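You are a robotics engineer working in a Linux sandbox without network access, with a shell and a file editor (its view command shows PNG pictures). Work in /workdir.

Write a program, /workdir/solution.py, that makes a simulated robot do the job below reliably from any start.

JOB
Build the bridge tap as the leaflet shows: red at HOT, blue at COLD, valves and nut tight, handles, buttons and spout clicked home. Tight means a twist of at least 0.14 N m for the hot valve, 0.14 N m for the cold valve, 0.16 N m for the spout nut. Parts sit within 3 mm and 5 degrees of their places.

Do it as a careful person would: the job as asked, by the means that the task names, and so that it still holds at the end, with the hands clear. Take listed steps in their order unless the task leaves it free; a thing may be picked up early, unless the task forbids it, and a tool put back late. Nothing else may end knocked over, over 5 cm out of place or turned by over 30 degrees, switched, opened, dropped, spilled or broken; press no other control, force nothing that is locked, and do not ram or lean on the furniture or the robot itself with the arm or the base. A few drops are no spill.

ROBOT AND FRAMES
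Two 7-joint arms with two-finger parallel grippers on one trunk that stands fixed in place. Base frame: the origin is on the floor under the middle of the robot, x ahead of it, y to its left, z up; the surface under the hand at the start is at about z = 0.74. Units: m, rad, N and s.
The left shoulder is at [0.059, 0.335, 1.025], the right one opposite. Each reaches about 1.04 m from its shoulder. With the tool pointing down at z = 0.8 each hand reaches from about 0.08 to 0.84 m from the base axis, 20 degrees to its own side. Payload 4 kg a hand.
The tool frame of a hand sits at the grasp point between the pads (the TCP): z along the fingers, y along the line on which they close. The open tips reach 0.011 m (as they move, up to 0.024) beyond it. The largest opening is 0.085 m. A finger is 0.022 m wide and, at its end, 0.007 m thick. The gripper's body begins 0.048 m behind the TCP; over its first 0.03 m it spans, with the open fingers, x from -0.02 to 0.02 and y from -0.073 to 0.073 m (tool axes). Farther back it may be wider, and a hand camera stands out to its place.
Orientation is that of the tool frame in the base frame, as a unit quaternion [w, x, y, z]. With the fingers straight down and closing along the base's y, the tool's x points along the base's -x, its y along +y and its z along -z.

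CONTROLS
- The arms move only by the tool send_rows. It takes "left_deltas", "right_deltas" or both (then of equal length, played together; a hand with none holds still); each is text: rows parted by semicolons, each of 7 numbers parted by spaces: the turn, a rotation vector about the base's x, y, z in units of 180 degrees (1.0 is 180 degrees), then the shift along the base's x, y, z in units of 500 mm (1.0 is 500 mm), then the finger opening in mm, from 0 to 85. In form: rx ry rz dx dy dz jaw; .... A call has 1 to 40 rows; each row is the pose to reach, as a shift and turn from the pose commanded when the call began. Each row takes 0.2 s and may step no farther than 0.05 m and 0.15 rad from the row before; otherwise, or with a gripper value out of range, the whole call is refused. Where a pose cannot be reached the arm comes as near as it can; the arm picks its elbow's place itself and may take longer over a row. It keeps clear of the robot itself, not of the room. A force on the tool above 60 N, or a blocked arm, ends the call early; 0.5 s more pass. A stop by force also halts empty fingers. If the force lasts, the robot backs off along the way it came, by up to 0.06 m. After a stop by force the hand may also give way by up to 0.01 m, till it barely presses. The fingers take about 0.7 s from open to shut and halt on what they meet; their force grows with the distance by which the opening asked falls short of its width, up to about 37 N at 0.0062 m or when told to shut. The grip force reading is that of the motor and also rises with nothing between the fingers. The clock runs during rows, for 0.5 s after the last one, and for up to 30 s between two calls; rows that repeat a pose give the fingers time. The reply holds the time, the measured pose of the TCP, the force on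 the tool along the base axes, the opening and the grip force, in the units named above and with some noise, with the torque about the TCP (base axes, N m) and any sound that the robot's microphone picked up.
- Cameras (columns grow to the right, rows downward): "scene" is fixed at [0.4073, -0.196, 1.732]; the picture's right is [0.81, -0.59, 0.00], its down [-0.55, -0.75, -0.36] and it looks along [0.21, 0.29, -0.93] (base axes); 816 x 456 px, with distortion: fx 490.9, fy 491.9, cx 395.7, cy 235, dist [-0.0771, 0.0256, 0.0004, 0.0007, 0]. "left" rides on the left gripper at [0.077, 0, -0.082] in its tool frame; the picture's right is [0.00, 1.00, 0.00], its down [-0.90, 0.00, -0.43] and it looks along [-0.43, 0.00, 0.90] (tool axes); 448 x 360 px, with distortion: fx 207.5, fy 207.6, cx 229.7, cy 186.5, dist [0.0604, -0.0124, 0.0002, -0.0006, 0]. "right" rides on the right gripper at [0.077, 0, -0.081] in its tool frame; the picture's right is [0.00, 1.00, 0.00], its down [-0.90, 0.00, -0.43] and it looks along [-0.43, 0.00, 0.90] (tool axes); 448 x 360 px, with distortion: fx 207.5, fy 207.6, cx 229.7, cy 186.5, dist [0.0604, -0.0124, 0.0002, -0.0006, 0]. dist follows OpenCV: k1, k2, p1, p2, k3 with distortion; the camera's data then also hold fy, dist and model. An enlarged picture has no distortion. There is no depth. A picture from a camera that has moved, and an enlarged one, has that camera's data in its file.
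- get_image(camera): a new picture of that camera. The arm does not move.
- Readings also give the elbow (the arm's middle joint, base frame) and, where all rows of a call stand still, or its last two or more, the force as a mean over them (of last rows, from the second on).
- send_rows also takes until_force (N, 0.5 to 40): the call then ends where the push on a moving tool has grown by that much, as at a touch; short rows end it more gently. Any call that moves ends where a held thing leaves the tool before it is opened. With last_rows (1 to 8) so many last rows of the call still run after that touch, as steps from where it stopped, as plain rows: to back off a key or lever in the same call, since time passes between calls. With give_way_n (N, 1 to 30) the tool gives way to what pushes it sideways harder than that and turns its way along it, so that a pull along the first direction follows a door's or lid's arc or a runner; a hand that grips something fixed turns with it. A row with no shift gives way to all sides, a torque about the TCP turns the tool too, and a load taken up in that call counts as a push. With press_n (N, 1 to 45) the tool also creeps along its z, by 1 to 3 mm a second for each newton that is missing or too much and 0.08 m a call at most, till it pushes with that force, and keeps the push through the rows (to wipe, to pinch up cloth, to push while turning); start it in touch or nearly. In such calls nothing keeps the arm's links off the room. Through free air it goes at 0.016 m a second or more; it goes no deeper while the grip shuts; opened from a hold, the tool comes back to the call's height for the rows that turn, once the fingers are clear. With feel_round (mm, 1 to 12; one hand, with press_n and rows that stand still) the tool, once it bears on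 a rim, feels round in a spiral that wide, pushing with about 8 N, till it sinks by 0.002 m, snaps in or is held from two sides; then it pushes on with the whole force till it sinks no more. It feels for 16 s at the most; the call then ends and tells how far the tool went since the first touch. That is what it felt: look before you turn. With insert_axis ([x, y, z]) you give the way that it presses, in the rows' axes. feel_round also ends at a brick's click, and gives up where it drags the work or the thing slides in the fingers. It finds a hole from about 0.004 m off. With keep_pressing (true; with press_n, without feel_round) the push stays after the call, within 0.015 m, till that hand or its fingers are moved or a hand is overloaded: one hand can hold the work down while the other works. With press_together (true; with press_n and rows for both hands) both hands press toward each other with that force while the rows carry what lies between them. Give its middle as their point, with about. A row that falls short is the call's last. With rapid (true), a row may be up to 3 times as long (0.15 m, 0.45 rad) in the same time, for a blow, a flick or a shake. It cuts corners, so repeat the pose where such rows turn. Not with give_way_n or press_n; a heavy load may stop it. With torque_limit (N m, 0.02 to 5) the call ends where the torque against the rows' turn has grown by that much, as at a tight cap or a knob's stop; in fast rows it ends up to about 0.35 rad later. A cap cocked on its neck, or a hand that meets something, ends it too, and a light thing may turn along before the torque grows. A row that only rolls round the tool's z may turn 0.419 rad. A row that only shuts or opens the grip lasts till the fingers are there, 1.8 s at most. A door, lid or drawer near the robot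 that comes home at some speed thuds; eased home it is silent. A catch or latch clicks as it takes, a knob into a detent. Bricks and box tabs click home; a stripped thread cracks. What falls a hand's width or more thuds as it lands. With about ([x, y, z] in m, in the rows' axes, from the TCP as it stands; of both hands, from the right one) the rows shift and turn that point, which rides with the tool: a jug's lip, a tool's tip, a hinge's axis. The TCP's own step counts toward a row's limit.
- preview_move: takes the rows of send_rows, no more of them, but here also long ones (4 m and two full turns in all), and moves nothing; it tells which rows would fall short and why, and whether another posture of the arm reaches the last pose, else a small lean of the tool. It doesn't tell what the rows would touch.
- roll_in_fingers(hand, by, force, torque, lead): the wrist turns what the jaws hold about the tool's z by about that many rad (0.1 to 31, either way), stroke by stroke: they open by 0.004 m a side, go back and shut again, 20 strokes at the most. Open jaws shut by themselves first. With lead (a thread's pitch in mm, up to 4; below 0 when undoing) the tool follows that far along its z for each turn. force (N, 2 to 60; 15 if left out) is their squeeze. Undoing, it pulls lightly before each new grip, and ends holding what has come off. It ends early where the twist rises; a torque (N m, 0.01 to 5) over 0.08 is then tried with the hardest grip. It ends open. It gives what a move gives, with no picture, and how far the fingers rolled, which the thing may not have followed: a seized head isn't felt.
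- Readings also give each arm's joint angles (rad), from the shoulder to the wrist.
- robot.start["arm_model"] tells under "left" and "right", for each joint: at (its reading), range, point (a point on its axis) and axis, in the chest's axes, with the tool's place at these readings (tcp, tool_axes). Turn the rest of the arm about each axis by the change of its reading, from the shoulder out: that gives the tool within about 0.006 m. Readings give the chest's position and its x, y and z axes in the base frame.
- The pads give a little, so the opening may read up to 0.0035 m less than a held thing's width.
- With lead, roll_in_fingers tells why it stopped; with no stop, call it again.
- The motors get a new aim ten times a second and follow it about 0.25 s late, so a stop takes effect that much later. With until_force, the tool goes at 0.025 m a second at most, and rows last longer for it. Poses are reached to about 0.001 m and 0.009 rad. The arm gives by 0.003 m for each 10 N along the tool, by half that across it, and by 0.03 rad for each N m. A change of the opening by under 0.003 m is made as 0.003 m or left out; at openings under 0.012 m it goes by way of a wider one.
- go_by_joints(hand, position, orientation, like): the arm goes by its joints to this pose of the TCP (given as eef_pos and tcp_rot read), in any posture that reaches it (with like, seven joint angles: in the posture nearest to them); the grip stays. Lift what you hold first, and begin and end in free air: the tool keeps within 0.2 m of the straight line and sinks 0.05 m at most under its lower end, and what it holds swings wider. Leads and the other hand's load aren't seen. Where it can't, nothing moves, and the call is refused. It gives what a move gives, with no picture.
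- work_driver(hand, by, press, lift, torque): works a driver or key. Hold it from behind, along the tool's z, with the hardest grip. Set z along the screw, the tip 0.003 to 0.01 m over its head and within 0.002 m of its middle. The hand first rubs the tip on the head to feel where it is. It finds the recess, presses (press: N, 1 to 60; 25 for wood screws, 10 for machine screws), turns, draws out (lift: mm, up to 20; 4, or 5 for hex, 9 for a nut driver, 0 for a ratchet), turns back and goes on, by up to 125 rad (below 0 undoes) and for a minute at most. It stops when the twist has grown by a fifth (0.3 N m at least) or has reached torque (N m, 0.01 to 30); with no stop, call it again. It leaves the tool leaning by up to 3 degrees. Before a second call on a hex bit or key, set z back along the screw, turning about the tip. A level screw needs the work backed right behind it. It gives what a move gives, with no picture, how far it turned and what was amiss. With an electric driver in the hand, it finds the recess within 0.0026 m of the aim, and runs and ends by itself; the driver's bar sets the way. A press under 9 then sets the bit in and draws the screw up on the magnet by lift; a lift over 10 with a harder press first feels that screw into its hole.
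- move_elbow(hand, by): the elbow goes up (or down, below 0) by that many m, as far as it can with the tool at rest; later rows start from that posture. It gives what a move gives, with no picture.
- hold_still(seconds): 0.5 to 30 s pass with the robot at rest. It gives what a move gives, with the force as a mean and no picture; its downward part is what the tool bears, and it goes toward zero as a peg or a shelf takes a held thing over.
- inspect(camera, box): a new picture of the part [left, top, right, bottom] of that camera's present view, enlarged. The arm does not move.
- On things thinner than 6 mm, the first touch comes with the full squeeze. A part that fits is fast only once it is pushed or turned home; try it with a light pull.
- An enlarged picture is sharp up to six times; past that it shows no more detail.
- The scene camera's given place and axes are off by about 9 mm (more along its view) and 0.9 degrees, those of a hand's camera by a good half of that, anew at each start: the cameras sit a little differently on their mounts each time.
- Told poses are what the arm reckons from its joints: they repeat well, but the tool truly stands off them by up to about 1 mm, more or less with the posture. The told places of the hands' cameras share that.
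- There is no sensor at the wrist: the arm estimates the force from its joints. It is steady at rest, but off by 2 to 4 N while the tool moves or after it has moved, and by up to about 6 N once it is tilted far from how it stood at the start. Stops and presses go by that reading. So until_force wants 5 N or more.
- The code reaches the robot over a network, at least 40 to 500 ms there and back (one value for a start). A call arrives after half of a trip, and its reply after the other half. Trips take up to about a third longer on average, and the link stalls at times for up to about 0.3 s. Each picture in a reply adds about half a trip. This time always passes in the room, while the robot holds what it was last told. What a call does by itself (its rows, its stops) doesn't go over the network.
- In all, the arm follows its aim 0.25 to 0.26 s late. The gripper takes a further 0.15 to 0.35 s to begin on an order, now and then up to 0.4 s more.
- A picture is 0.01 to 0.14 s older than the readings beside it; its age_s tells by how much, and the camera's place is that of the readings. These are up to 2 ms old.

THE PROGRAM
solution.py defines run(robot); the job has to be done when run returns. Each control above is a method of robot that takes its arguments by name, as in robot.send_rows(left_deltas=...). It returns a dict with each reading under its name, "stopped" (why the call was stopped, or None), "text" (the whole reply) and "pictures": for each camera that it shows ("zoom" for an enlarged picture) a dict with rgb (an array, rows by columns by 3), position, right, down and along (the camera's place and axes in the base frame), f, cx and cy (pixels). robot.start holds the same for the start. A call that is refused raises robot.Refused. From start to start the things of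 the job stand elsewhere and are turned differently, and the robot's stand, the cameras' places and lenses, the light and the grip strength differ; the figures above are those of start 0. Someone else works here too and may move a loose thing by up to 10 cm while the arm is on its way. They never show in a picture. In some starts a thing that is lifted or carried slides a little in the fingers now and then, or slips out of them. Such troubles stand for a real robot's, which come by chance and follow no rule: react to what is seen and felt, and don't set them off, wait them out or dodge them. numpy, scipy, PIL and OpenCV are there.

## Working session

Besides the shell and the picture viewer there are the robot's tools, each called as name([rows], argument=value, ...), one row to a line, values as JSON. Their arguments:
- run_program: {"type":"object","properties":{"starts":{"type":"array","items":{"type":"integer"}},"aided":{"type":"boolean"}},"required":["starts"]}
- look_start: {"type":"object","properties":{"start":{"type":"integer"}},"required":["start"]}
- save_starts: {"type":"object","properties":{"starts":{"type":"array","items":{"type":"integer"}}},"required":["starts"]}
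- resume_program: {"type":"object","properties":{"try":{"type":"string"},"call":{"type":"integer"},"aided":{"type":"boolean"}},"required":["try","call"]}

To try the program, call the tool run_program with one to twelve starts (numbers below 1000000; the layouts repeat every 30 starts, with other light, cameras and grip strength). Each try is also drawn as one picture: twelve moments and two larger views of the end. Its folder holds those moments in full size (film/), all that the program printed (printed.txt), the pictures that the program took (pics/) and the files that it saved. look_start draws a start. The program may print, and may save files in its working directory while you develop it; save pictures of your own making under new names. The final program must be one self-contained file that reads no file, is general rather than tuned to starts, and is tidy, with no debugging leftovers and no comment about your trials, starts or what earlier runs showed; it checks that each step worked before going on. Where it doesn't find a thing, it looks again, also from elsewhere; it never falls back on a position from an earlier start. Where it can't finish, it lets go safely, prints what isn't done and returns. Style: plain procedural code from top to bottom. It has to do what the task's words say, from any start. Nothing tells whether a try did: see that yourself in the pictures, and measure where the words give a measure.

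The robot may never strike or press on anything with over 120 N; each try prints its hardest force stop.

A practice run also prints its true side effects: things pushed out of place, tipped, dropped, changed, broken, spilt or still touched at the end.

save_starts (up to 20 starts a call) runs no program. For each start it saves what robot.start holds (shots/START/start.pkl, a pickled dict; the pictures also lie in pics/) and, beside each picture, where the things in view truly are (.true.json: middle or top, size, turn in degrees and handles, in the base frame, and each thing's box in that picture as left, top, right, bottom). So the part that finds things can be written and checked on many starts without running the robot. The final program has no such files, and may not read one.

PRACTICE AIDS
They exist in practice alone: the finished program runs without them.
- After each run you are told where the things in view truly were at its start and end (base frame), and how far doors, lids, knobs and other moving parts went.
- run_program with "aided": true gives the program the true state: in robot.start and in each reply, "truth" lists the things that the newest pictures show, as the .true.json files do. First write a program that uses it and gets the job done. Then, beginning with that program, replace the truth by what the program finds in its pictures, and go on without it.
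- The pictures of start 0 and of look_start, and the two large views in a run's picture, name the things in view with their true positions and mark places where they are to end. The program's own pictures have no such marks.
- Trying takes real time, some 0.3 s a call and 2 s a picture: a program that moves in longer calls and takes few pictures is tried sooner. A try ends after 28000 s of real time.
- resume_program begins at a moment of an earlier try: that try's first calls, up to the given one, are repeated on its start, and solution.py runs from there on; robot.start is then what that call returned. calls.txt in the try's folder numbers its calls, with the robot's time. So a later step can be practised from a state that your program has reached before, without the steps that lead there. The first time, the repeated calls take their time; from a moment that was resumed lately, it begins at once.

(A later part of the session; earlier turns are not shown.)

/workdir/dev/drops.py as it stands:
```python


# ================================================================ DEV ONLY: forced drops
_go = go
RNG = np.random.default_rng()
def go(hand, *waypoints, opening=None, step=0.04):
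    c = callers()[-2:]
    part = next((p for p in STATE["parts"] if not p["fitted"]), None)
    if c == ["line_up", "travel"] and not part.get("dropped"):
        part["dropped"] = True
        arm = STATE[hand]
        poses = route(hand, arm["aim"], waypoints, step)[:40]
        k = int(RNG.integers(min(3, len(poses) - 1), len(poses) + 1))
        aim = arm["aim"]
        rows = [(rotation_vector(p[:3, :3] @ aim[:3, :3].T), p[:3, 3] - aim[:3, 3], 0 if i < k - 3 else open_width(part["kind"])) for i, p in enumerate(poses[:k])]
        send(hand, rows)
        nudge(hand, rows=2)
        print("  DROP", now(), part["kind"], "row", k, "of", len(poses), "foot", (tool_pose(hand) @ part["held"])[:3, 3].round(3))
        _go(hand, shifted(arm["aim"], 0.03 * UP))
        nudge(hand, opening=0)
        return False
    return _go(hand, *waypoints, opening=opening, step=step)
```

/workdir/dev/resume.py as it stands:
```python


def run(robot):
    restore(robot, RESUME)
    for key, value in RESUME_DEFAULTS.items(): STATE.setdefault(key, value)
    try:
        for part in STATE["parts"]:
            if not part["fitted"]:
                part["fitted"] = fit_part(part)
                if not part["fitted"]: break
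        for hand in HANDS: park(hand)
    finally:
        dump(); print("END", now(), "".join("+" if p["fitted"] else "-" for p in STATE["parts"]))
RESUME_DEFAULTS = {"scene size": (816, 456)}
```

View /workdir/pics/a.png

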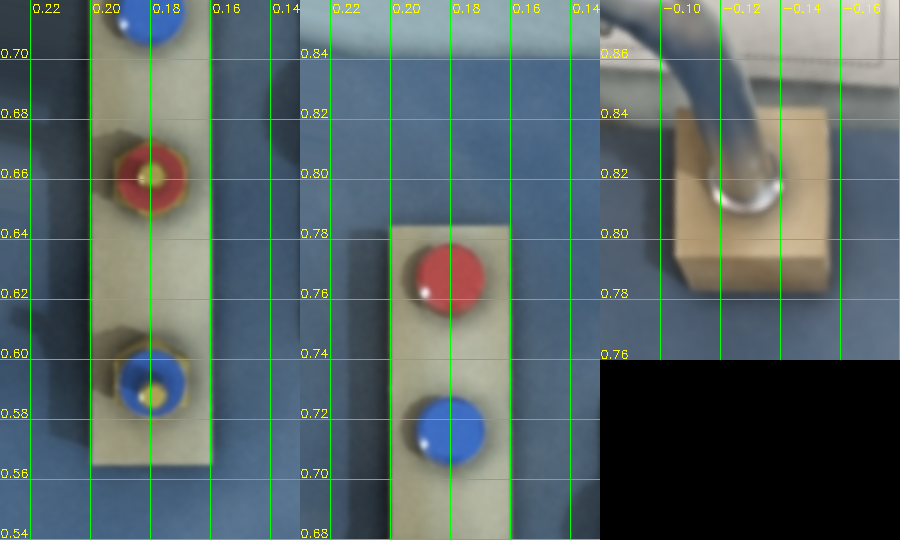

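```bash
cd /workdir; wc -l dev/p[0-9]_*.py dev/hooks.py dev/drops.py dev/resume.py; cat dev/p0_head.py dev/p1_vision.py
```

```text
  157 dev/p0_head.py
  279 dev/p1_vision.py
  228 dev/p2_motion.py
   76 dev/p3_tap.py
  238 dev/p4_plan.py
  244 dev/p5_survey.py
  230 dev/p6_steps.py
   86 dev/p7_fast.py
   80 dev/p8_run.py
  125 dev/hooks.py
   22 dev/drops.py
   14 dev/resume.py
 1779 total
"""Build the bridge tap as its leaflet shows."""

import itertools

import cv2
import numpy as np
from scipy.optimize import least_squares
from scipy.spatial.transform import Rotation

MM = 0.001
UP = np.array([0.0, 0.0, 1.0])
GRAIN = 0.25 * MM


# ---------------------------------------------------------------- poses

def first(items):
    return items[0]


def unit(v):
    return v / np.maximum(np.linalg.norm(v, axis=-1, keepdims=True), 1e-12)


def turn(vector):
    return Rotation.from_rotvec(vector).as_matrix()


def rotation_vector(matrix):
    return Rotation.from_matrix(matrix).as_rotvec()


def orthonormal(matrix):
    u, _, v = np.linalg.svd(matrix)
    return u @ v


def frame(position=(0, 0, 0), axes=np.eye(3)):
    pose = np.eye(4)
    pose[:3, :3], pose[:3, 3] = axes, position
    return pose


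def place(pose, points):
    return np.asarray(points) @ pose[:3, :3].T + pose[:3, 3]


def local(pose, points):
    return (np.asarray(points) - pose[:3, 3]) @ pose[:3, :3]


def shifted(pose, shift):
    return frame(pose[:3, 3] + shift, pose[:3, :3])


def turned(pose, vector, about):
    rotation = turn(vector)
    return frame(about + rotation @ (pose[:3, 3] - about), rotation @ pose[:3, :3])


def swing(a, b):
    """The smallest turn that takes direction a to direction b."""
    cross = np.cross(a, b)
    return unit(cross) * np.arctan2(np.linalg.norm(cross), np.dot(a, b))


def bearing(v):
    return float(np.arctan2(v[1], v[0]))


def wrap(angle, period=2 * np.pi):
    return (angle + period / 2) % period - period / 2


# ---------------------------------------------------------------- the parts' shapes

def lathe(section, at=(0, 0, 0), axis=UP, rims=True, walls=True):
    """A solid of revolution from its section [(radius, height), ...] in mm, listed anticlockwise."""
    section = np.array(section, float) * MM
    middle = (section[:, 1].min() + section[:, 1].max()) / 2
    mask = np.zeros(np.ceil(section.max(0) / GRAIN).astype(int)[::-1] + 4, np.uint8)
    cv2.fillPoly(mask, [(section / GRAIN + [0.01, 1.01]).astype(np.int32)], 1)
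    mask = cv2.erode(mask, np.ones((3, 3), np.uint8)) > 0
    return {"frame": frame(np.array(at) * MM, turn(swing(UP, unit(np.array(axis, float))))), "mask": mask,
            "rims": [p for p in section if p[0] > 0 and rims], "section": section,
            "ball": (middle * UP, np.linalg.norm(section - [0, middle], axis=1).max()),
            "walls": [(p, q) for p, q in zip(section, section[1:]) if q[1] > p[1] and p[0] > 0 and walls]}


def rod(radius, start, end, **kind):
    length = np.linalg.norm(np.subtract(end, start))
    return lathe([(0, 0), (radius, 0), (radius, length), (0, length)], start, np.subtract(end, start), **kind)


def moved(shape, pose):
    return [dict(solid, frame=pose @ solid["frame"]) for solid in shape]


def middle_of(shape):
    """The point of a shape that its best edges lie around: the top of its first solid."""
    return place(shape[0]["frame"], [0, 0, shape[0]["section"][:, 1].max()])


def fingertip(opening):
    """How far the fingertips reach beyond the TCP."""
    return float(np.interp(opening, [0, 0.012, 0.023, 0.042, 0.06, 0.085], [0.0233, 0.0242, 0.0241, 0.0224, 0.019, 0.011]))


def finger_boxes(opening):
    """The pads and links of both fingers as boxes in the tool's axes."""
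    inner, tip = opening / 2, fingertip(opening)
    boxes = [np.array([[-0.0115, inner, tip - 0.04], [0.0115, inner + 0.008, tip]]),
             np.array([[-0.009, inner + 0.007, tip - 0.04], [0.009, inner + 0.016, tip - 0.008]]),
             np.array([[-0.02, inner + 0.002, tip - 0.075], [0.02, inner + 0.03, tip - 0.037]])]
    return boxes + [np.sort(box * [1, -1, 1], axis=0) for box in boxes]


def circle(radius, height, count):
    angles = np.linspace(0, 2 * np.pi, count, endpoint=False)
    return np.c_[radius * np.cos(angles), radius * np.sin(angles), np.full(count, height)]


def skin(shape, spacing=6 * MM):
    """Points spread over a shape's surface."""
    return np.vstack([place(solid["frame"], circle(r, h, int(1 + 2 * np.pi * r / spacing)))
                      for solid in shape for p, q in zip(solid["section"], np.roll(solid["section"], -1, 0))
                      for r, h in np.linspace(p, q, int(1 + np.linalg.norm(q - p) / spacing), endpoint=False)])


ARCH = [(55 - 55 * np.cos(a), 0, 89.3 + 55 * np.sin(a)) for a in np.linspace(0, np.pi, 11)]
SPOKE = [(0, 0), (3.4, 0), (5.4, 4), (3.5, 18.5), (0, 18.5)]
# The first two solids of each shape are round about its upright axis, and show even when it is in its holder.
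SHAPES = {
    "valve": [lathe([(0, 34.8), (10.4, 34.8), (10.4, 38), (0, 38)]),
              lathe([(0, 38), (4, 38), (4, 59), (3, 60), (0, 60)]),
              lathe([(0, 0), (7.8, 0), (9.7, 2.1), (9.9, 5.4), (10, 19.4), (0, 19.4)]),
              rod(13, (0, 0, 19.4), (0, 0, 34.8), rims=False, walls=False)],
    "shroud": [lathe([(16, 0), (20.5, 0), (20.5, 18.8), (15, 24), (4.5, 24), (4.5, 18), (14.4, 18.9), (14.4, 1.4)])],
    "ring": [lathe([(16.4, 0), (21, 0), (21, 8), (16.4, 8), (15.3, 6.9), (15.3, 1.1)])],
    "nut": [lathe([(16.3, 0), (20.5, 0), (20.5, 16), (10.95, 16), (9.45, 14.5), (9.45, 12.2), (16.3, 12.2)])],
    "handle": [lathe([(5.35, 18.2), (12, 18.2), (12, 26), (6.35, 26), (5.35, 25)]),
               lathe([(4.3, 0), (12, 0), (12, 18.2), (4.3, 18.2)])]
              + [lathe(SPOKE, (29 * x, 29 * y, 11.7), (-x, -y, 0)) for x, y in ((1, 0), (0, 1), (-1, 0), (0, -1))],
    "button": [lathe([(0, 0), (4.8, 0), (4.8, 6), (11, 6), (11, 14), (9, 16), (0, 16)])],
    "spout": [lathe([(0, 30), (12.5, 30), (12.5, 33.9), (8.8, 35.8), (0, 35.8)]),
              rod(8.8, (0, 0, 35.8), ARCH[0], rims=False),
              lathe([(0, 0), (7, 0), (8.9, 1.5), (8.9, 30), (0, 30)]),
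              rod(10.6, (110, 0, 71.5), ARCH[-1])]
             + [rod(8.8, a, b, rims=False) for a, b in zip(ARCH, ARCH[1:])],
    "column": [lathe([(9.6, 37), (21, 37), (21, 62), (11.7, 62), (9.6, 60.8)])],
    "boss": [lathe([(8.7, 66), (15, 66), (15, 83), (10.4, 83), (8.7, 82)]),
             rod(21, (0, 0, 60), (0, 0, 66))],
}
SKINS = {kind: skin(shape) for kind, shape in SHAPES.items()}
CENTRES = {kind: (points.min(0) + points.max(0)) / 2 for kind, points in SKINS.items()}
SIZES = {kind: np.linalg.norm(points - CENTRES[kind], axis=1).max() for kind, points in SKINS.items()}

# ---------------------------------------------------------------- seeing

LEVEL = [0.01, 0.01, 1e-5, 1e-5, 1e-5, 0.1]
FREE = [0.005, 0.005, 0.005, 0.05, 0.05, 0.1]
LOOSE = [0.01, 0.01, 0.01, 0.2, 0.2, 0.2]
GOOD_FIT = 0.5
SURE_FIT = 0.72
HOP = np.array([0.002, 0.002, 0.002, 0.035, 0.035, 0.035])


def camera_pose(picture):
    return frame(picture["position"], orthonormal(np.array([picture[k] for k in ("right", "down", "along")], float).T))


def make_view(picture, told, mount, fingers):
    """An enlarged picture with its camera's told pose, the mount's error, and the tool's pose and opening."""
    rgb = cv2.GaussianBlur(picture["rgb"].astype(np.float32), (0, 0), 0.8)
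    view = {"told": told, "f": picture["f"], "middle": np.array([picture["cx"], picture["cy"]]),
            "rgb": rgb, "image": np.sqrt(rgb + 8), "fingers": fingers}
    remount(view, mount)
    return view


def shrunk(view, scale):
    """A coarser copy of a view."""
    image = cv2.resize(view["image"], None, fx=scale, fy=scale, interpolation=cv2.INTER_AREA)
    return {"camera": view["camera"], "f": view["f"] * scale, "middle": (view["middle"] + 0.5) * scale - 0.5,
            "image": image, "fingers": view["fingers"]}


def remount(view, mount):
    view["camera"] = view["told"] @ frame(mount[:3], turn(mount[3:]))


def project(view, points):
    q = local(view["camera"], points)
    return q[..., :2] / np.maximum(q[..., 2:], 1e-3) * view["f"] + view["middle"]


def on_plane(view, pixel, z):
    ray = view["camera"][:3, :3] @ np.append((np.asarray(pixel) - view["middle"]) / view["f"], 1)
    return view["camera"][:3, 3] + ray * (z - view["camera"][2, 3]) / min(ray[2], -0.05)


def in_picture(view, uv, margin=3):
    rows, columns = view["image"].shape[:2]
    return np.all((uv > margin) & (uv < [columns - 1 - margin, rows - 1 - margin]), axis=-1)


def sample(image, uv):
    uv = uv.astype(np.float32)
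    return cv2.remap(image, uv[..., 0], uv[..., 1], cv2.INTER_LINEAR, borderMode=cv2.BORDER_REPLICATE)


def redness(view, points):
    """The usual colour at some points: above zero where they are red, below it where they are blue."""
    rgb = sample(view["rgb"], project(view, points)[None])[0]
    return float(np.median((rgb[:, 0] - rgb[:, 2]) / (rgb.sum(1) + 1)))


def edge_maps(view):
    """For each of twelve directions, how well an edge runs across it near each pixel."""
    if "edges" not in view:
        gx = cv2.Sobel(view["image"], cv2.CV_32F, 1, 0, scale=1 / 8)
        gy = cv2.Sobel(view["image"], cv2.CV_32F, 0, 1, scale=1 / 8)
        a, b, power = (gx * gx - gy * gy).sum(-1), 2 * (gx * gy).sum(-1), (gx * gx + gy * gy).sum(-1)
        strength = power / (power + 0.02)
        maps = []
        for angle in np.arange(12) * np.pi / 12:
            match = np.clip((a * np.cos(2 * angle) + b * np.sin(2 * angle)) / (power + 1e-6), 0, 1)
            maps.append(cv2.GaussianBlur((strength * match ** 3).astype(np.float32), (0, 0), 0.8))
        view["edges"] = np.array(maps) - 0.5 * np.mean(maps, axis=0)
    return view["edges"]


def solid_lines(solid, eye, spacing):
    """Points and tangents along the rims and limbs of one solid, seen from eye in its own axes."""
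    points, tangents = [], []
    for r, h in solid["rims"]:
        rim = circle(r, h, max(12, int(2 * np.pi * r / spacing)))
        along = rim[:, [1, 0, 2]] * [-1 / r, 1 / r, 0]
        seen_length = np.cumsum(np.sqrt(1 - (along * unit(eye - rim)).sum(1) ** 2))
        kept = np.diff(np.round(seen_length), prepend=0) > 0
        points.append(rim[kept])
        tangents.append(along[kept])
    for (r0, h0), (r1, h1) in solid["walls"]:
        cosine = (r0 + (r1 - r0) * (eye[2] - h0) / (h1 - h0)) / max(np.hypot(eye[0], eye[1]), 1e-6)
        if abs(cosine) < 1:
            for a in np.arctan2(eye[1], eye[0]) + np.array([1, -1]) * np.arccos(cosine):
                ends = np.array([[r * np.cos(a), r * np.sin(a), h] for r, h in ((r0, h0), (r1, h1))])
                n = round(np.linalg.norm(np.cross(ends[1] - ends[0], unit(eye - ends[0]))) / spacing)
                points.append(ends[0] + ((np.arange(n) + 0.5) / max(n, 1))[:, None] * (ends[1] - ends[0]))
                tangents.append(np.tile(unit(ends[1] - ends[0]), (n, 1)))
    return points, tangents


def within(solid, points):
    """Which of some points, in the solid's own axes, lie inside it."""
    r = (np.hypot(points[..., 0], points[..., 1]) / GRAIN).astype(int)
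    h = np.floor(points[..., 2] / GRAIN).astype(int) + 1
    rows, columns = solid["mask"].shape
    return solid["mask"][np.clip(h, 0, rows - 1), np.minimum(r, columns - 1)]


def behind_solid(solid, pose, eye, points):
    """Which of some points a solid at a pose hides from an eye."""
    eye, points = local(pose, eye), local(pose, points)
    (centre, radius), rays = solid["ball"], unit(eye - points)
    nearest = ((centre - points) * rays).sum(1)
    half = np.sqrt(np.maximum(radius ** 2 + nearest ** 2 - ((centre - points) ** 2).sum(1), 0))
    hidden = (half > 0) & (nearest + half > MM)
    if hidden.any():
        enter, leave = np.maximum(nearest - half, 0.9 * MM)[hidden, None], (nearest + half)[hidden, None]
        steps = enter * (leave / enter) ** np.linspace(0, 1, 24)
        hidden[hidden] = within(solid, points[hidden, None] + steps[..., None] * rays[hidden, None]).any(1)
    return hidden


def outline(view, shape, pose, others=(), pixels=4):
    """The visible edge points of a shape and their tangents, in the shape's own axes."""
    eye = local(pose, view["camera"][:3, 3])
    spacing = pixels * np.linalg.norm(eye) / view["f"]
    points, tangents = [], []
    for solid in shape:
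        for p, t in zip(*solid_lines(solid, local(solid["frame"], eye), spacing)):
            points.append(place(solid["frame"], p))
            tangents.append(t @ solid["frame"][:3, :3].T)
    points, tangents = np.vstack(points), np.vstack(tangents)
    world = place(pose, points)
    hidden = behind_fingers(view, world)
    for other, other_pose in [(shape, pose), *others]:
        for solid in other:
            hidden |= behind_solid(solid, other_pose @ solid["frame"], view["camera"][:3, 3], world)
    return points[~hidden], tangents[~hidden]


def behind_fingers(view, points):
    tool, opening = view["fingers"]
    eye, q = local(tool, view["camera"][:3, 3]), local(tool, points)
    hidden = np.zeros(len(q), bool)
    for low, high in finger_boxes(opening):
        a, b = (low - eye) / (q - eye + 1e-9), (high - eye) / (q - eye + 1e-9)
        enter = np.minimum(a, b).max(1)
        hidden |= (enter < np.maximum(a, b).min(1)) & (enter < 1)
    return hidden


def image_normals(view, pose, points, tangents):
    uv = project(view, place(pose, points))
    along = unit(project(view, place(pose, points + 1e-4 * tangents)) - uv)
    return uv, along, along[:, ::-1] * [1, -1]


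def shift_scores(view, shape, pose, others, reach):
    """How well an outline lies on the edges of a view, for every shift of up to reach pixels."""
    uv, _, across = image_normals(view, pose, *outline(view, shape, pose, others))
    channels = np.round(np.arctan2(across[:, 1], across[:, 0]) * 12 / np.pi).astype(int) % 12
    maps, size = edge_maps(view), 2 * reach + 1
    total = np.zeros((size, size), np.float32)
    rows, columns = maps[0].shape
    for k, (u, v) in zip(channels, np.round(uv).astype(int) - reach):
        u0, v0, u1, v1 = max(u, 0), max(v, 0), min(u + size, columns), min(v + size, rows)
        if u1 > u0 and v1 > v0:
            total[v0 - v:v1 - v, u0 - u:u1 - u] += maps[k][v0:v1, u0:u1]
    return total / max(len(uv), 40)


def search(view, shape, pose, reach, others=(), level=True):
    """The best score and pose among the shifts of a pose by up to reach pixels."""
    score = shift_scores(view, shape, pose, others, reach)
    v, u = np.unravel_index(score.argmax(), score.shape)
    middle = place(pose, middle_of(shape))
    pixel = project(view, middle) + [u - reach, v - reach]
    if level:
        spot = on_plane(view, pixel, middle[2])
    else:
        depth = local(view["camera"], middle)[2]
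        spot = place(view["camera"], np.append((pixel - view["middle"]) / view["f"], 1) * depth)
    return float(score[v, u]), shifted(pose, spot - middle)


def search_together(views, shape, pose, shifts, pixels):
    """The best score and pose among a table of shifts, which move the outline in each view by its table of pixels."""
    reach = int(np.abs(pixels).max()) + 2
    score = sum(sample(shift_scores(view, shape, pose, (), reach), uv + reach) for view, uv in zip(views, pixels))
    return float(score.max()), shifted(pose, shifts.reshape(-1, 3)[score.argmax()])


def best_of(view, shape, poses, reach, **options):
    """The best score and pose among the shifts of several poses by up to reach metres."""
    depth = local(view["camera"], place(poses[0], middle_of(shape)))[2]
    pixels = min(int(2 + reach * view["f"] / max(depth, 0.05)), 200)
    return max((search(view, shape, pose, pixels, **options) for pose in poses), key=first)


def scan(view, shape, rests, cell=90):
    """For each cell of a view, the best score and pose of a shape that lies there in one of the rest poses."""
    rows, columns = view["image"].shape[:2]
    found = []
    for pixel in np.mgrid[cell // 2:columns:cell, cell // 2:rows:cell].reshape(2, -1).T:
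        middles = [place(rest, middle_of(shape)) for rest in rests]
        poses = [shifted(rest, on_plane(view, pixel, middle[2]) - middle) for rest, middle in zip(rests, middles)]
        found.append(max((search(view, shape, pose, cell // 2) for pose in poses), key=first))
    return sorted(found, key=first, reverse=True)


def nearest_edges(view, uv, along, across, reach):
    """For each pixel, the offset along its normal to the likeliest edge, and whether there is one."""
    s = np.arange(-reach - 1, reach + 1.01, 0.5)
    line = uv[:, None] + s[:, None] * across[:, None]
    profile = sum(sample(view["image"], line + k * along[:, None]) for k in (-1.5, 0, 1.5)) / 3
    slope = np.linalg.norm(profile[:, 2:] - profile[:, :-2], axis=-1)
    before, at, after, s = slope[:, :-2], slope[:, 1:-1], slope[:, 2:], s[2:-2]
    merit = (at >= after) * (at > before) * np.minimum(at, 0.6) * np.exp(-0.5 * (s / (0.6 * reach)) ** 2)
    pick = np.arange(len(uv)), merit.argmax(1)
    a, b, c = before[pick], at[pick], after[pick]
    return s[pick[1]] + 0.25 * (a - c) / np.minimum(a - 2 * b + c, -1e-6), (merit[pick] > 0) & (b > 0.12)


def edge_equations(view, shape, pose, others, reach):
    """How the edges near an outline ask its pose to change; also the share of it that lies on them, and where."""
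    points, tangents = outline(view, shape, pose, others)
    uv, along, across = image_normals(view, pose, points, tangents)
    seen = in_picture(view, uv)
    if seen.sum() < 40:
        return np.zeros((6, 6)), np.zeros(6), 0.0, None
    points, uv, along, across = points[seen], uv[seen], along[seen], across[seen]
    offset, found = nearest_edges(view, uv, along, across, reach)
    world = place(pose, points)
    slope = np.stack([((project(view, world + 1e-5 * d) - uv) * across).sum(1) / 1e-5 for d in np.eye(3)], 1)
    jacobian = np.c_[slope, np.cross(world - place(pose, middle_of(shape)), slope)]
    weighted = jacobian.T * found / (1 + (offset / (0.3 * reach)) ** 2) * 40 / len(uv)
    good = found & (np.abs(offset) < 0.9)
    match = view, points[good], (uv + offset[:, None] * across)[good], across[good]
    return weighted @ jacobian, weighted @ offset, float(good.mean()), match


def fit(views, shape, pose, spread, others=(), prior=None):
    """Refine a pose on the edges in some views; spread says how far it may shift and turn from the prior.

    Gives the share of the outline that lies on edges, the pose, and the edges matched in each view.
    """
    prior = pose if prior is None else prior
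    centre, stiffness = middle_of(shape), np.diag(np.power(spread, -2.0))
    for reach in (6, 4, 3, 2, 2):
        left, right, shares, matches = zip(*(edge_equations(view, shape, pose, others, reach) for view in views))
        middle = place(pose, centre)
        drift = np.r_[place(prior, centre) - middle, rotation_vector(prior[:3, :3] @ pose[:3, :3].T)]
        step = np.linalg.solve(stiffness + sum(left), stiffness @ drift + sum(right))
        pose = shifted(turned(pose, step[3:], middle), step[:3])
    return float(np.mean(shares)), pose, list(matches)


def fit_hard(views, shape, pose, spread, others=(), prior=None):
    """Fit; where that is poor, also by way of coarser copies of the views, and from poses round the best so far."""
    prior = pose if prior is None else prior
    best = fit(views, shape, pose, spread, others, prior)[:2]
    if best[0] < SURE_FIT:
        for scale in (0.25, 0.5):
            pose = fit([shrunk(view, scale) for view in views], shape, pose, spread, others, prior)[1]
        best = max(best, fit(views, shape, pose, spread, others, prior)[:2], key=first)
    for hop in np.vstack([np.diag(HOP), -np.diag(HOP)] * 2):
        if 0.25 < best[0] < SURE_FIT:
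            pose = shifted(turned(best[1], hop[3:], place(best[1], middle_of(shape))), hop[:3])
            best = max(best, fit(views, shape, pose, spread, others, prior)[:2], key=first)
    return best


def measure(views, shape, poses, reach, others=(), effort=fit_hard):
    """The quality and pose of a thing that lies about as in one of the poses, as high and as tilted unless plainly not."""
    pose = best_of(views[-1], shape, poses, reach, others=others)[1]
    level = fit(views, shape, pose, LEVEL, others)[:2]
    free = (effort if level[0] < SURE_FIT else fit)(views, shape, pose, FREE, others)[:2]
    return free if free[0] > level[0] + 0.12 else level


def spun(pose, angles):
    """A pose, turned about its own axis by each of the angles."""
    return [pose @ frame(axes=turn(angle * UP)) for angle in angles]
```

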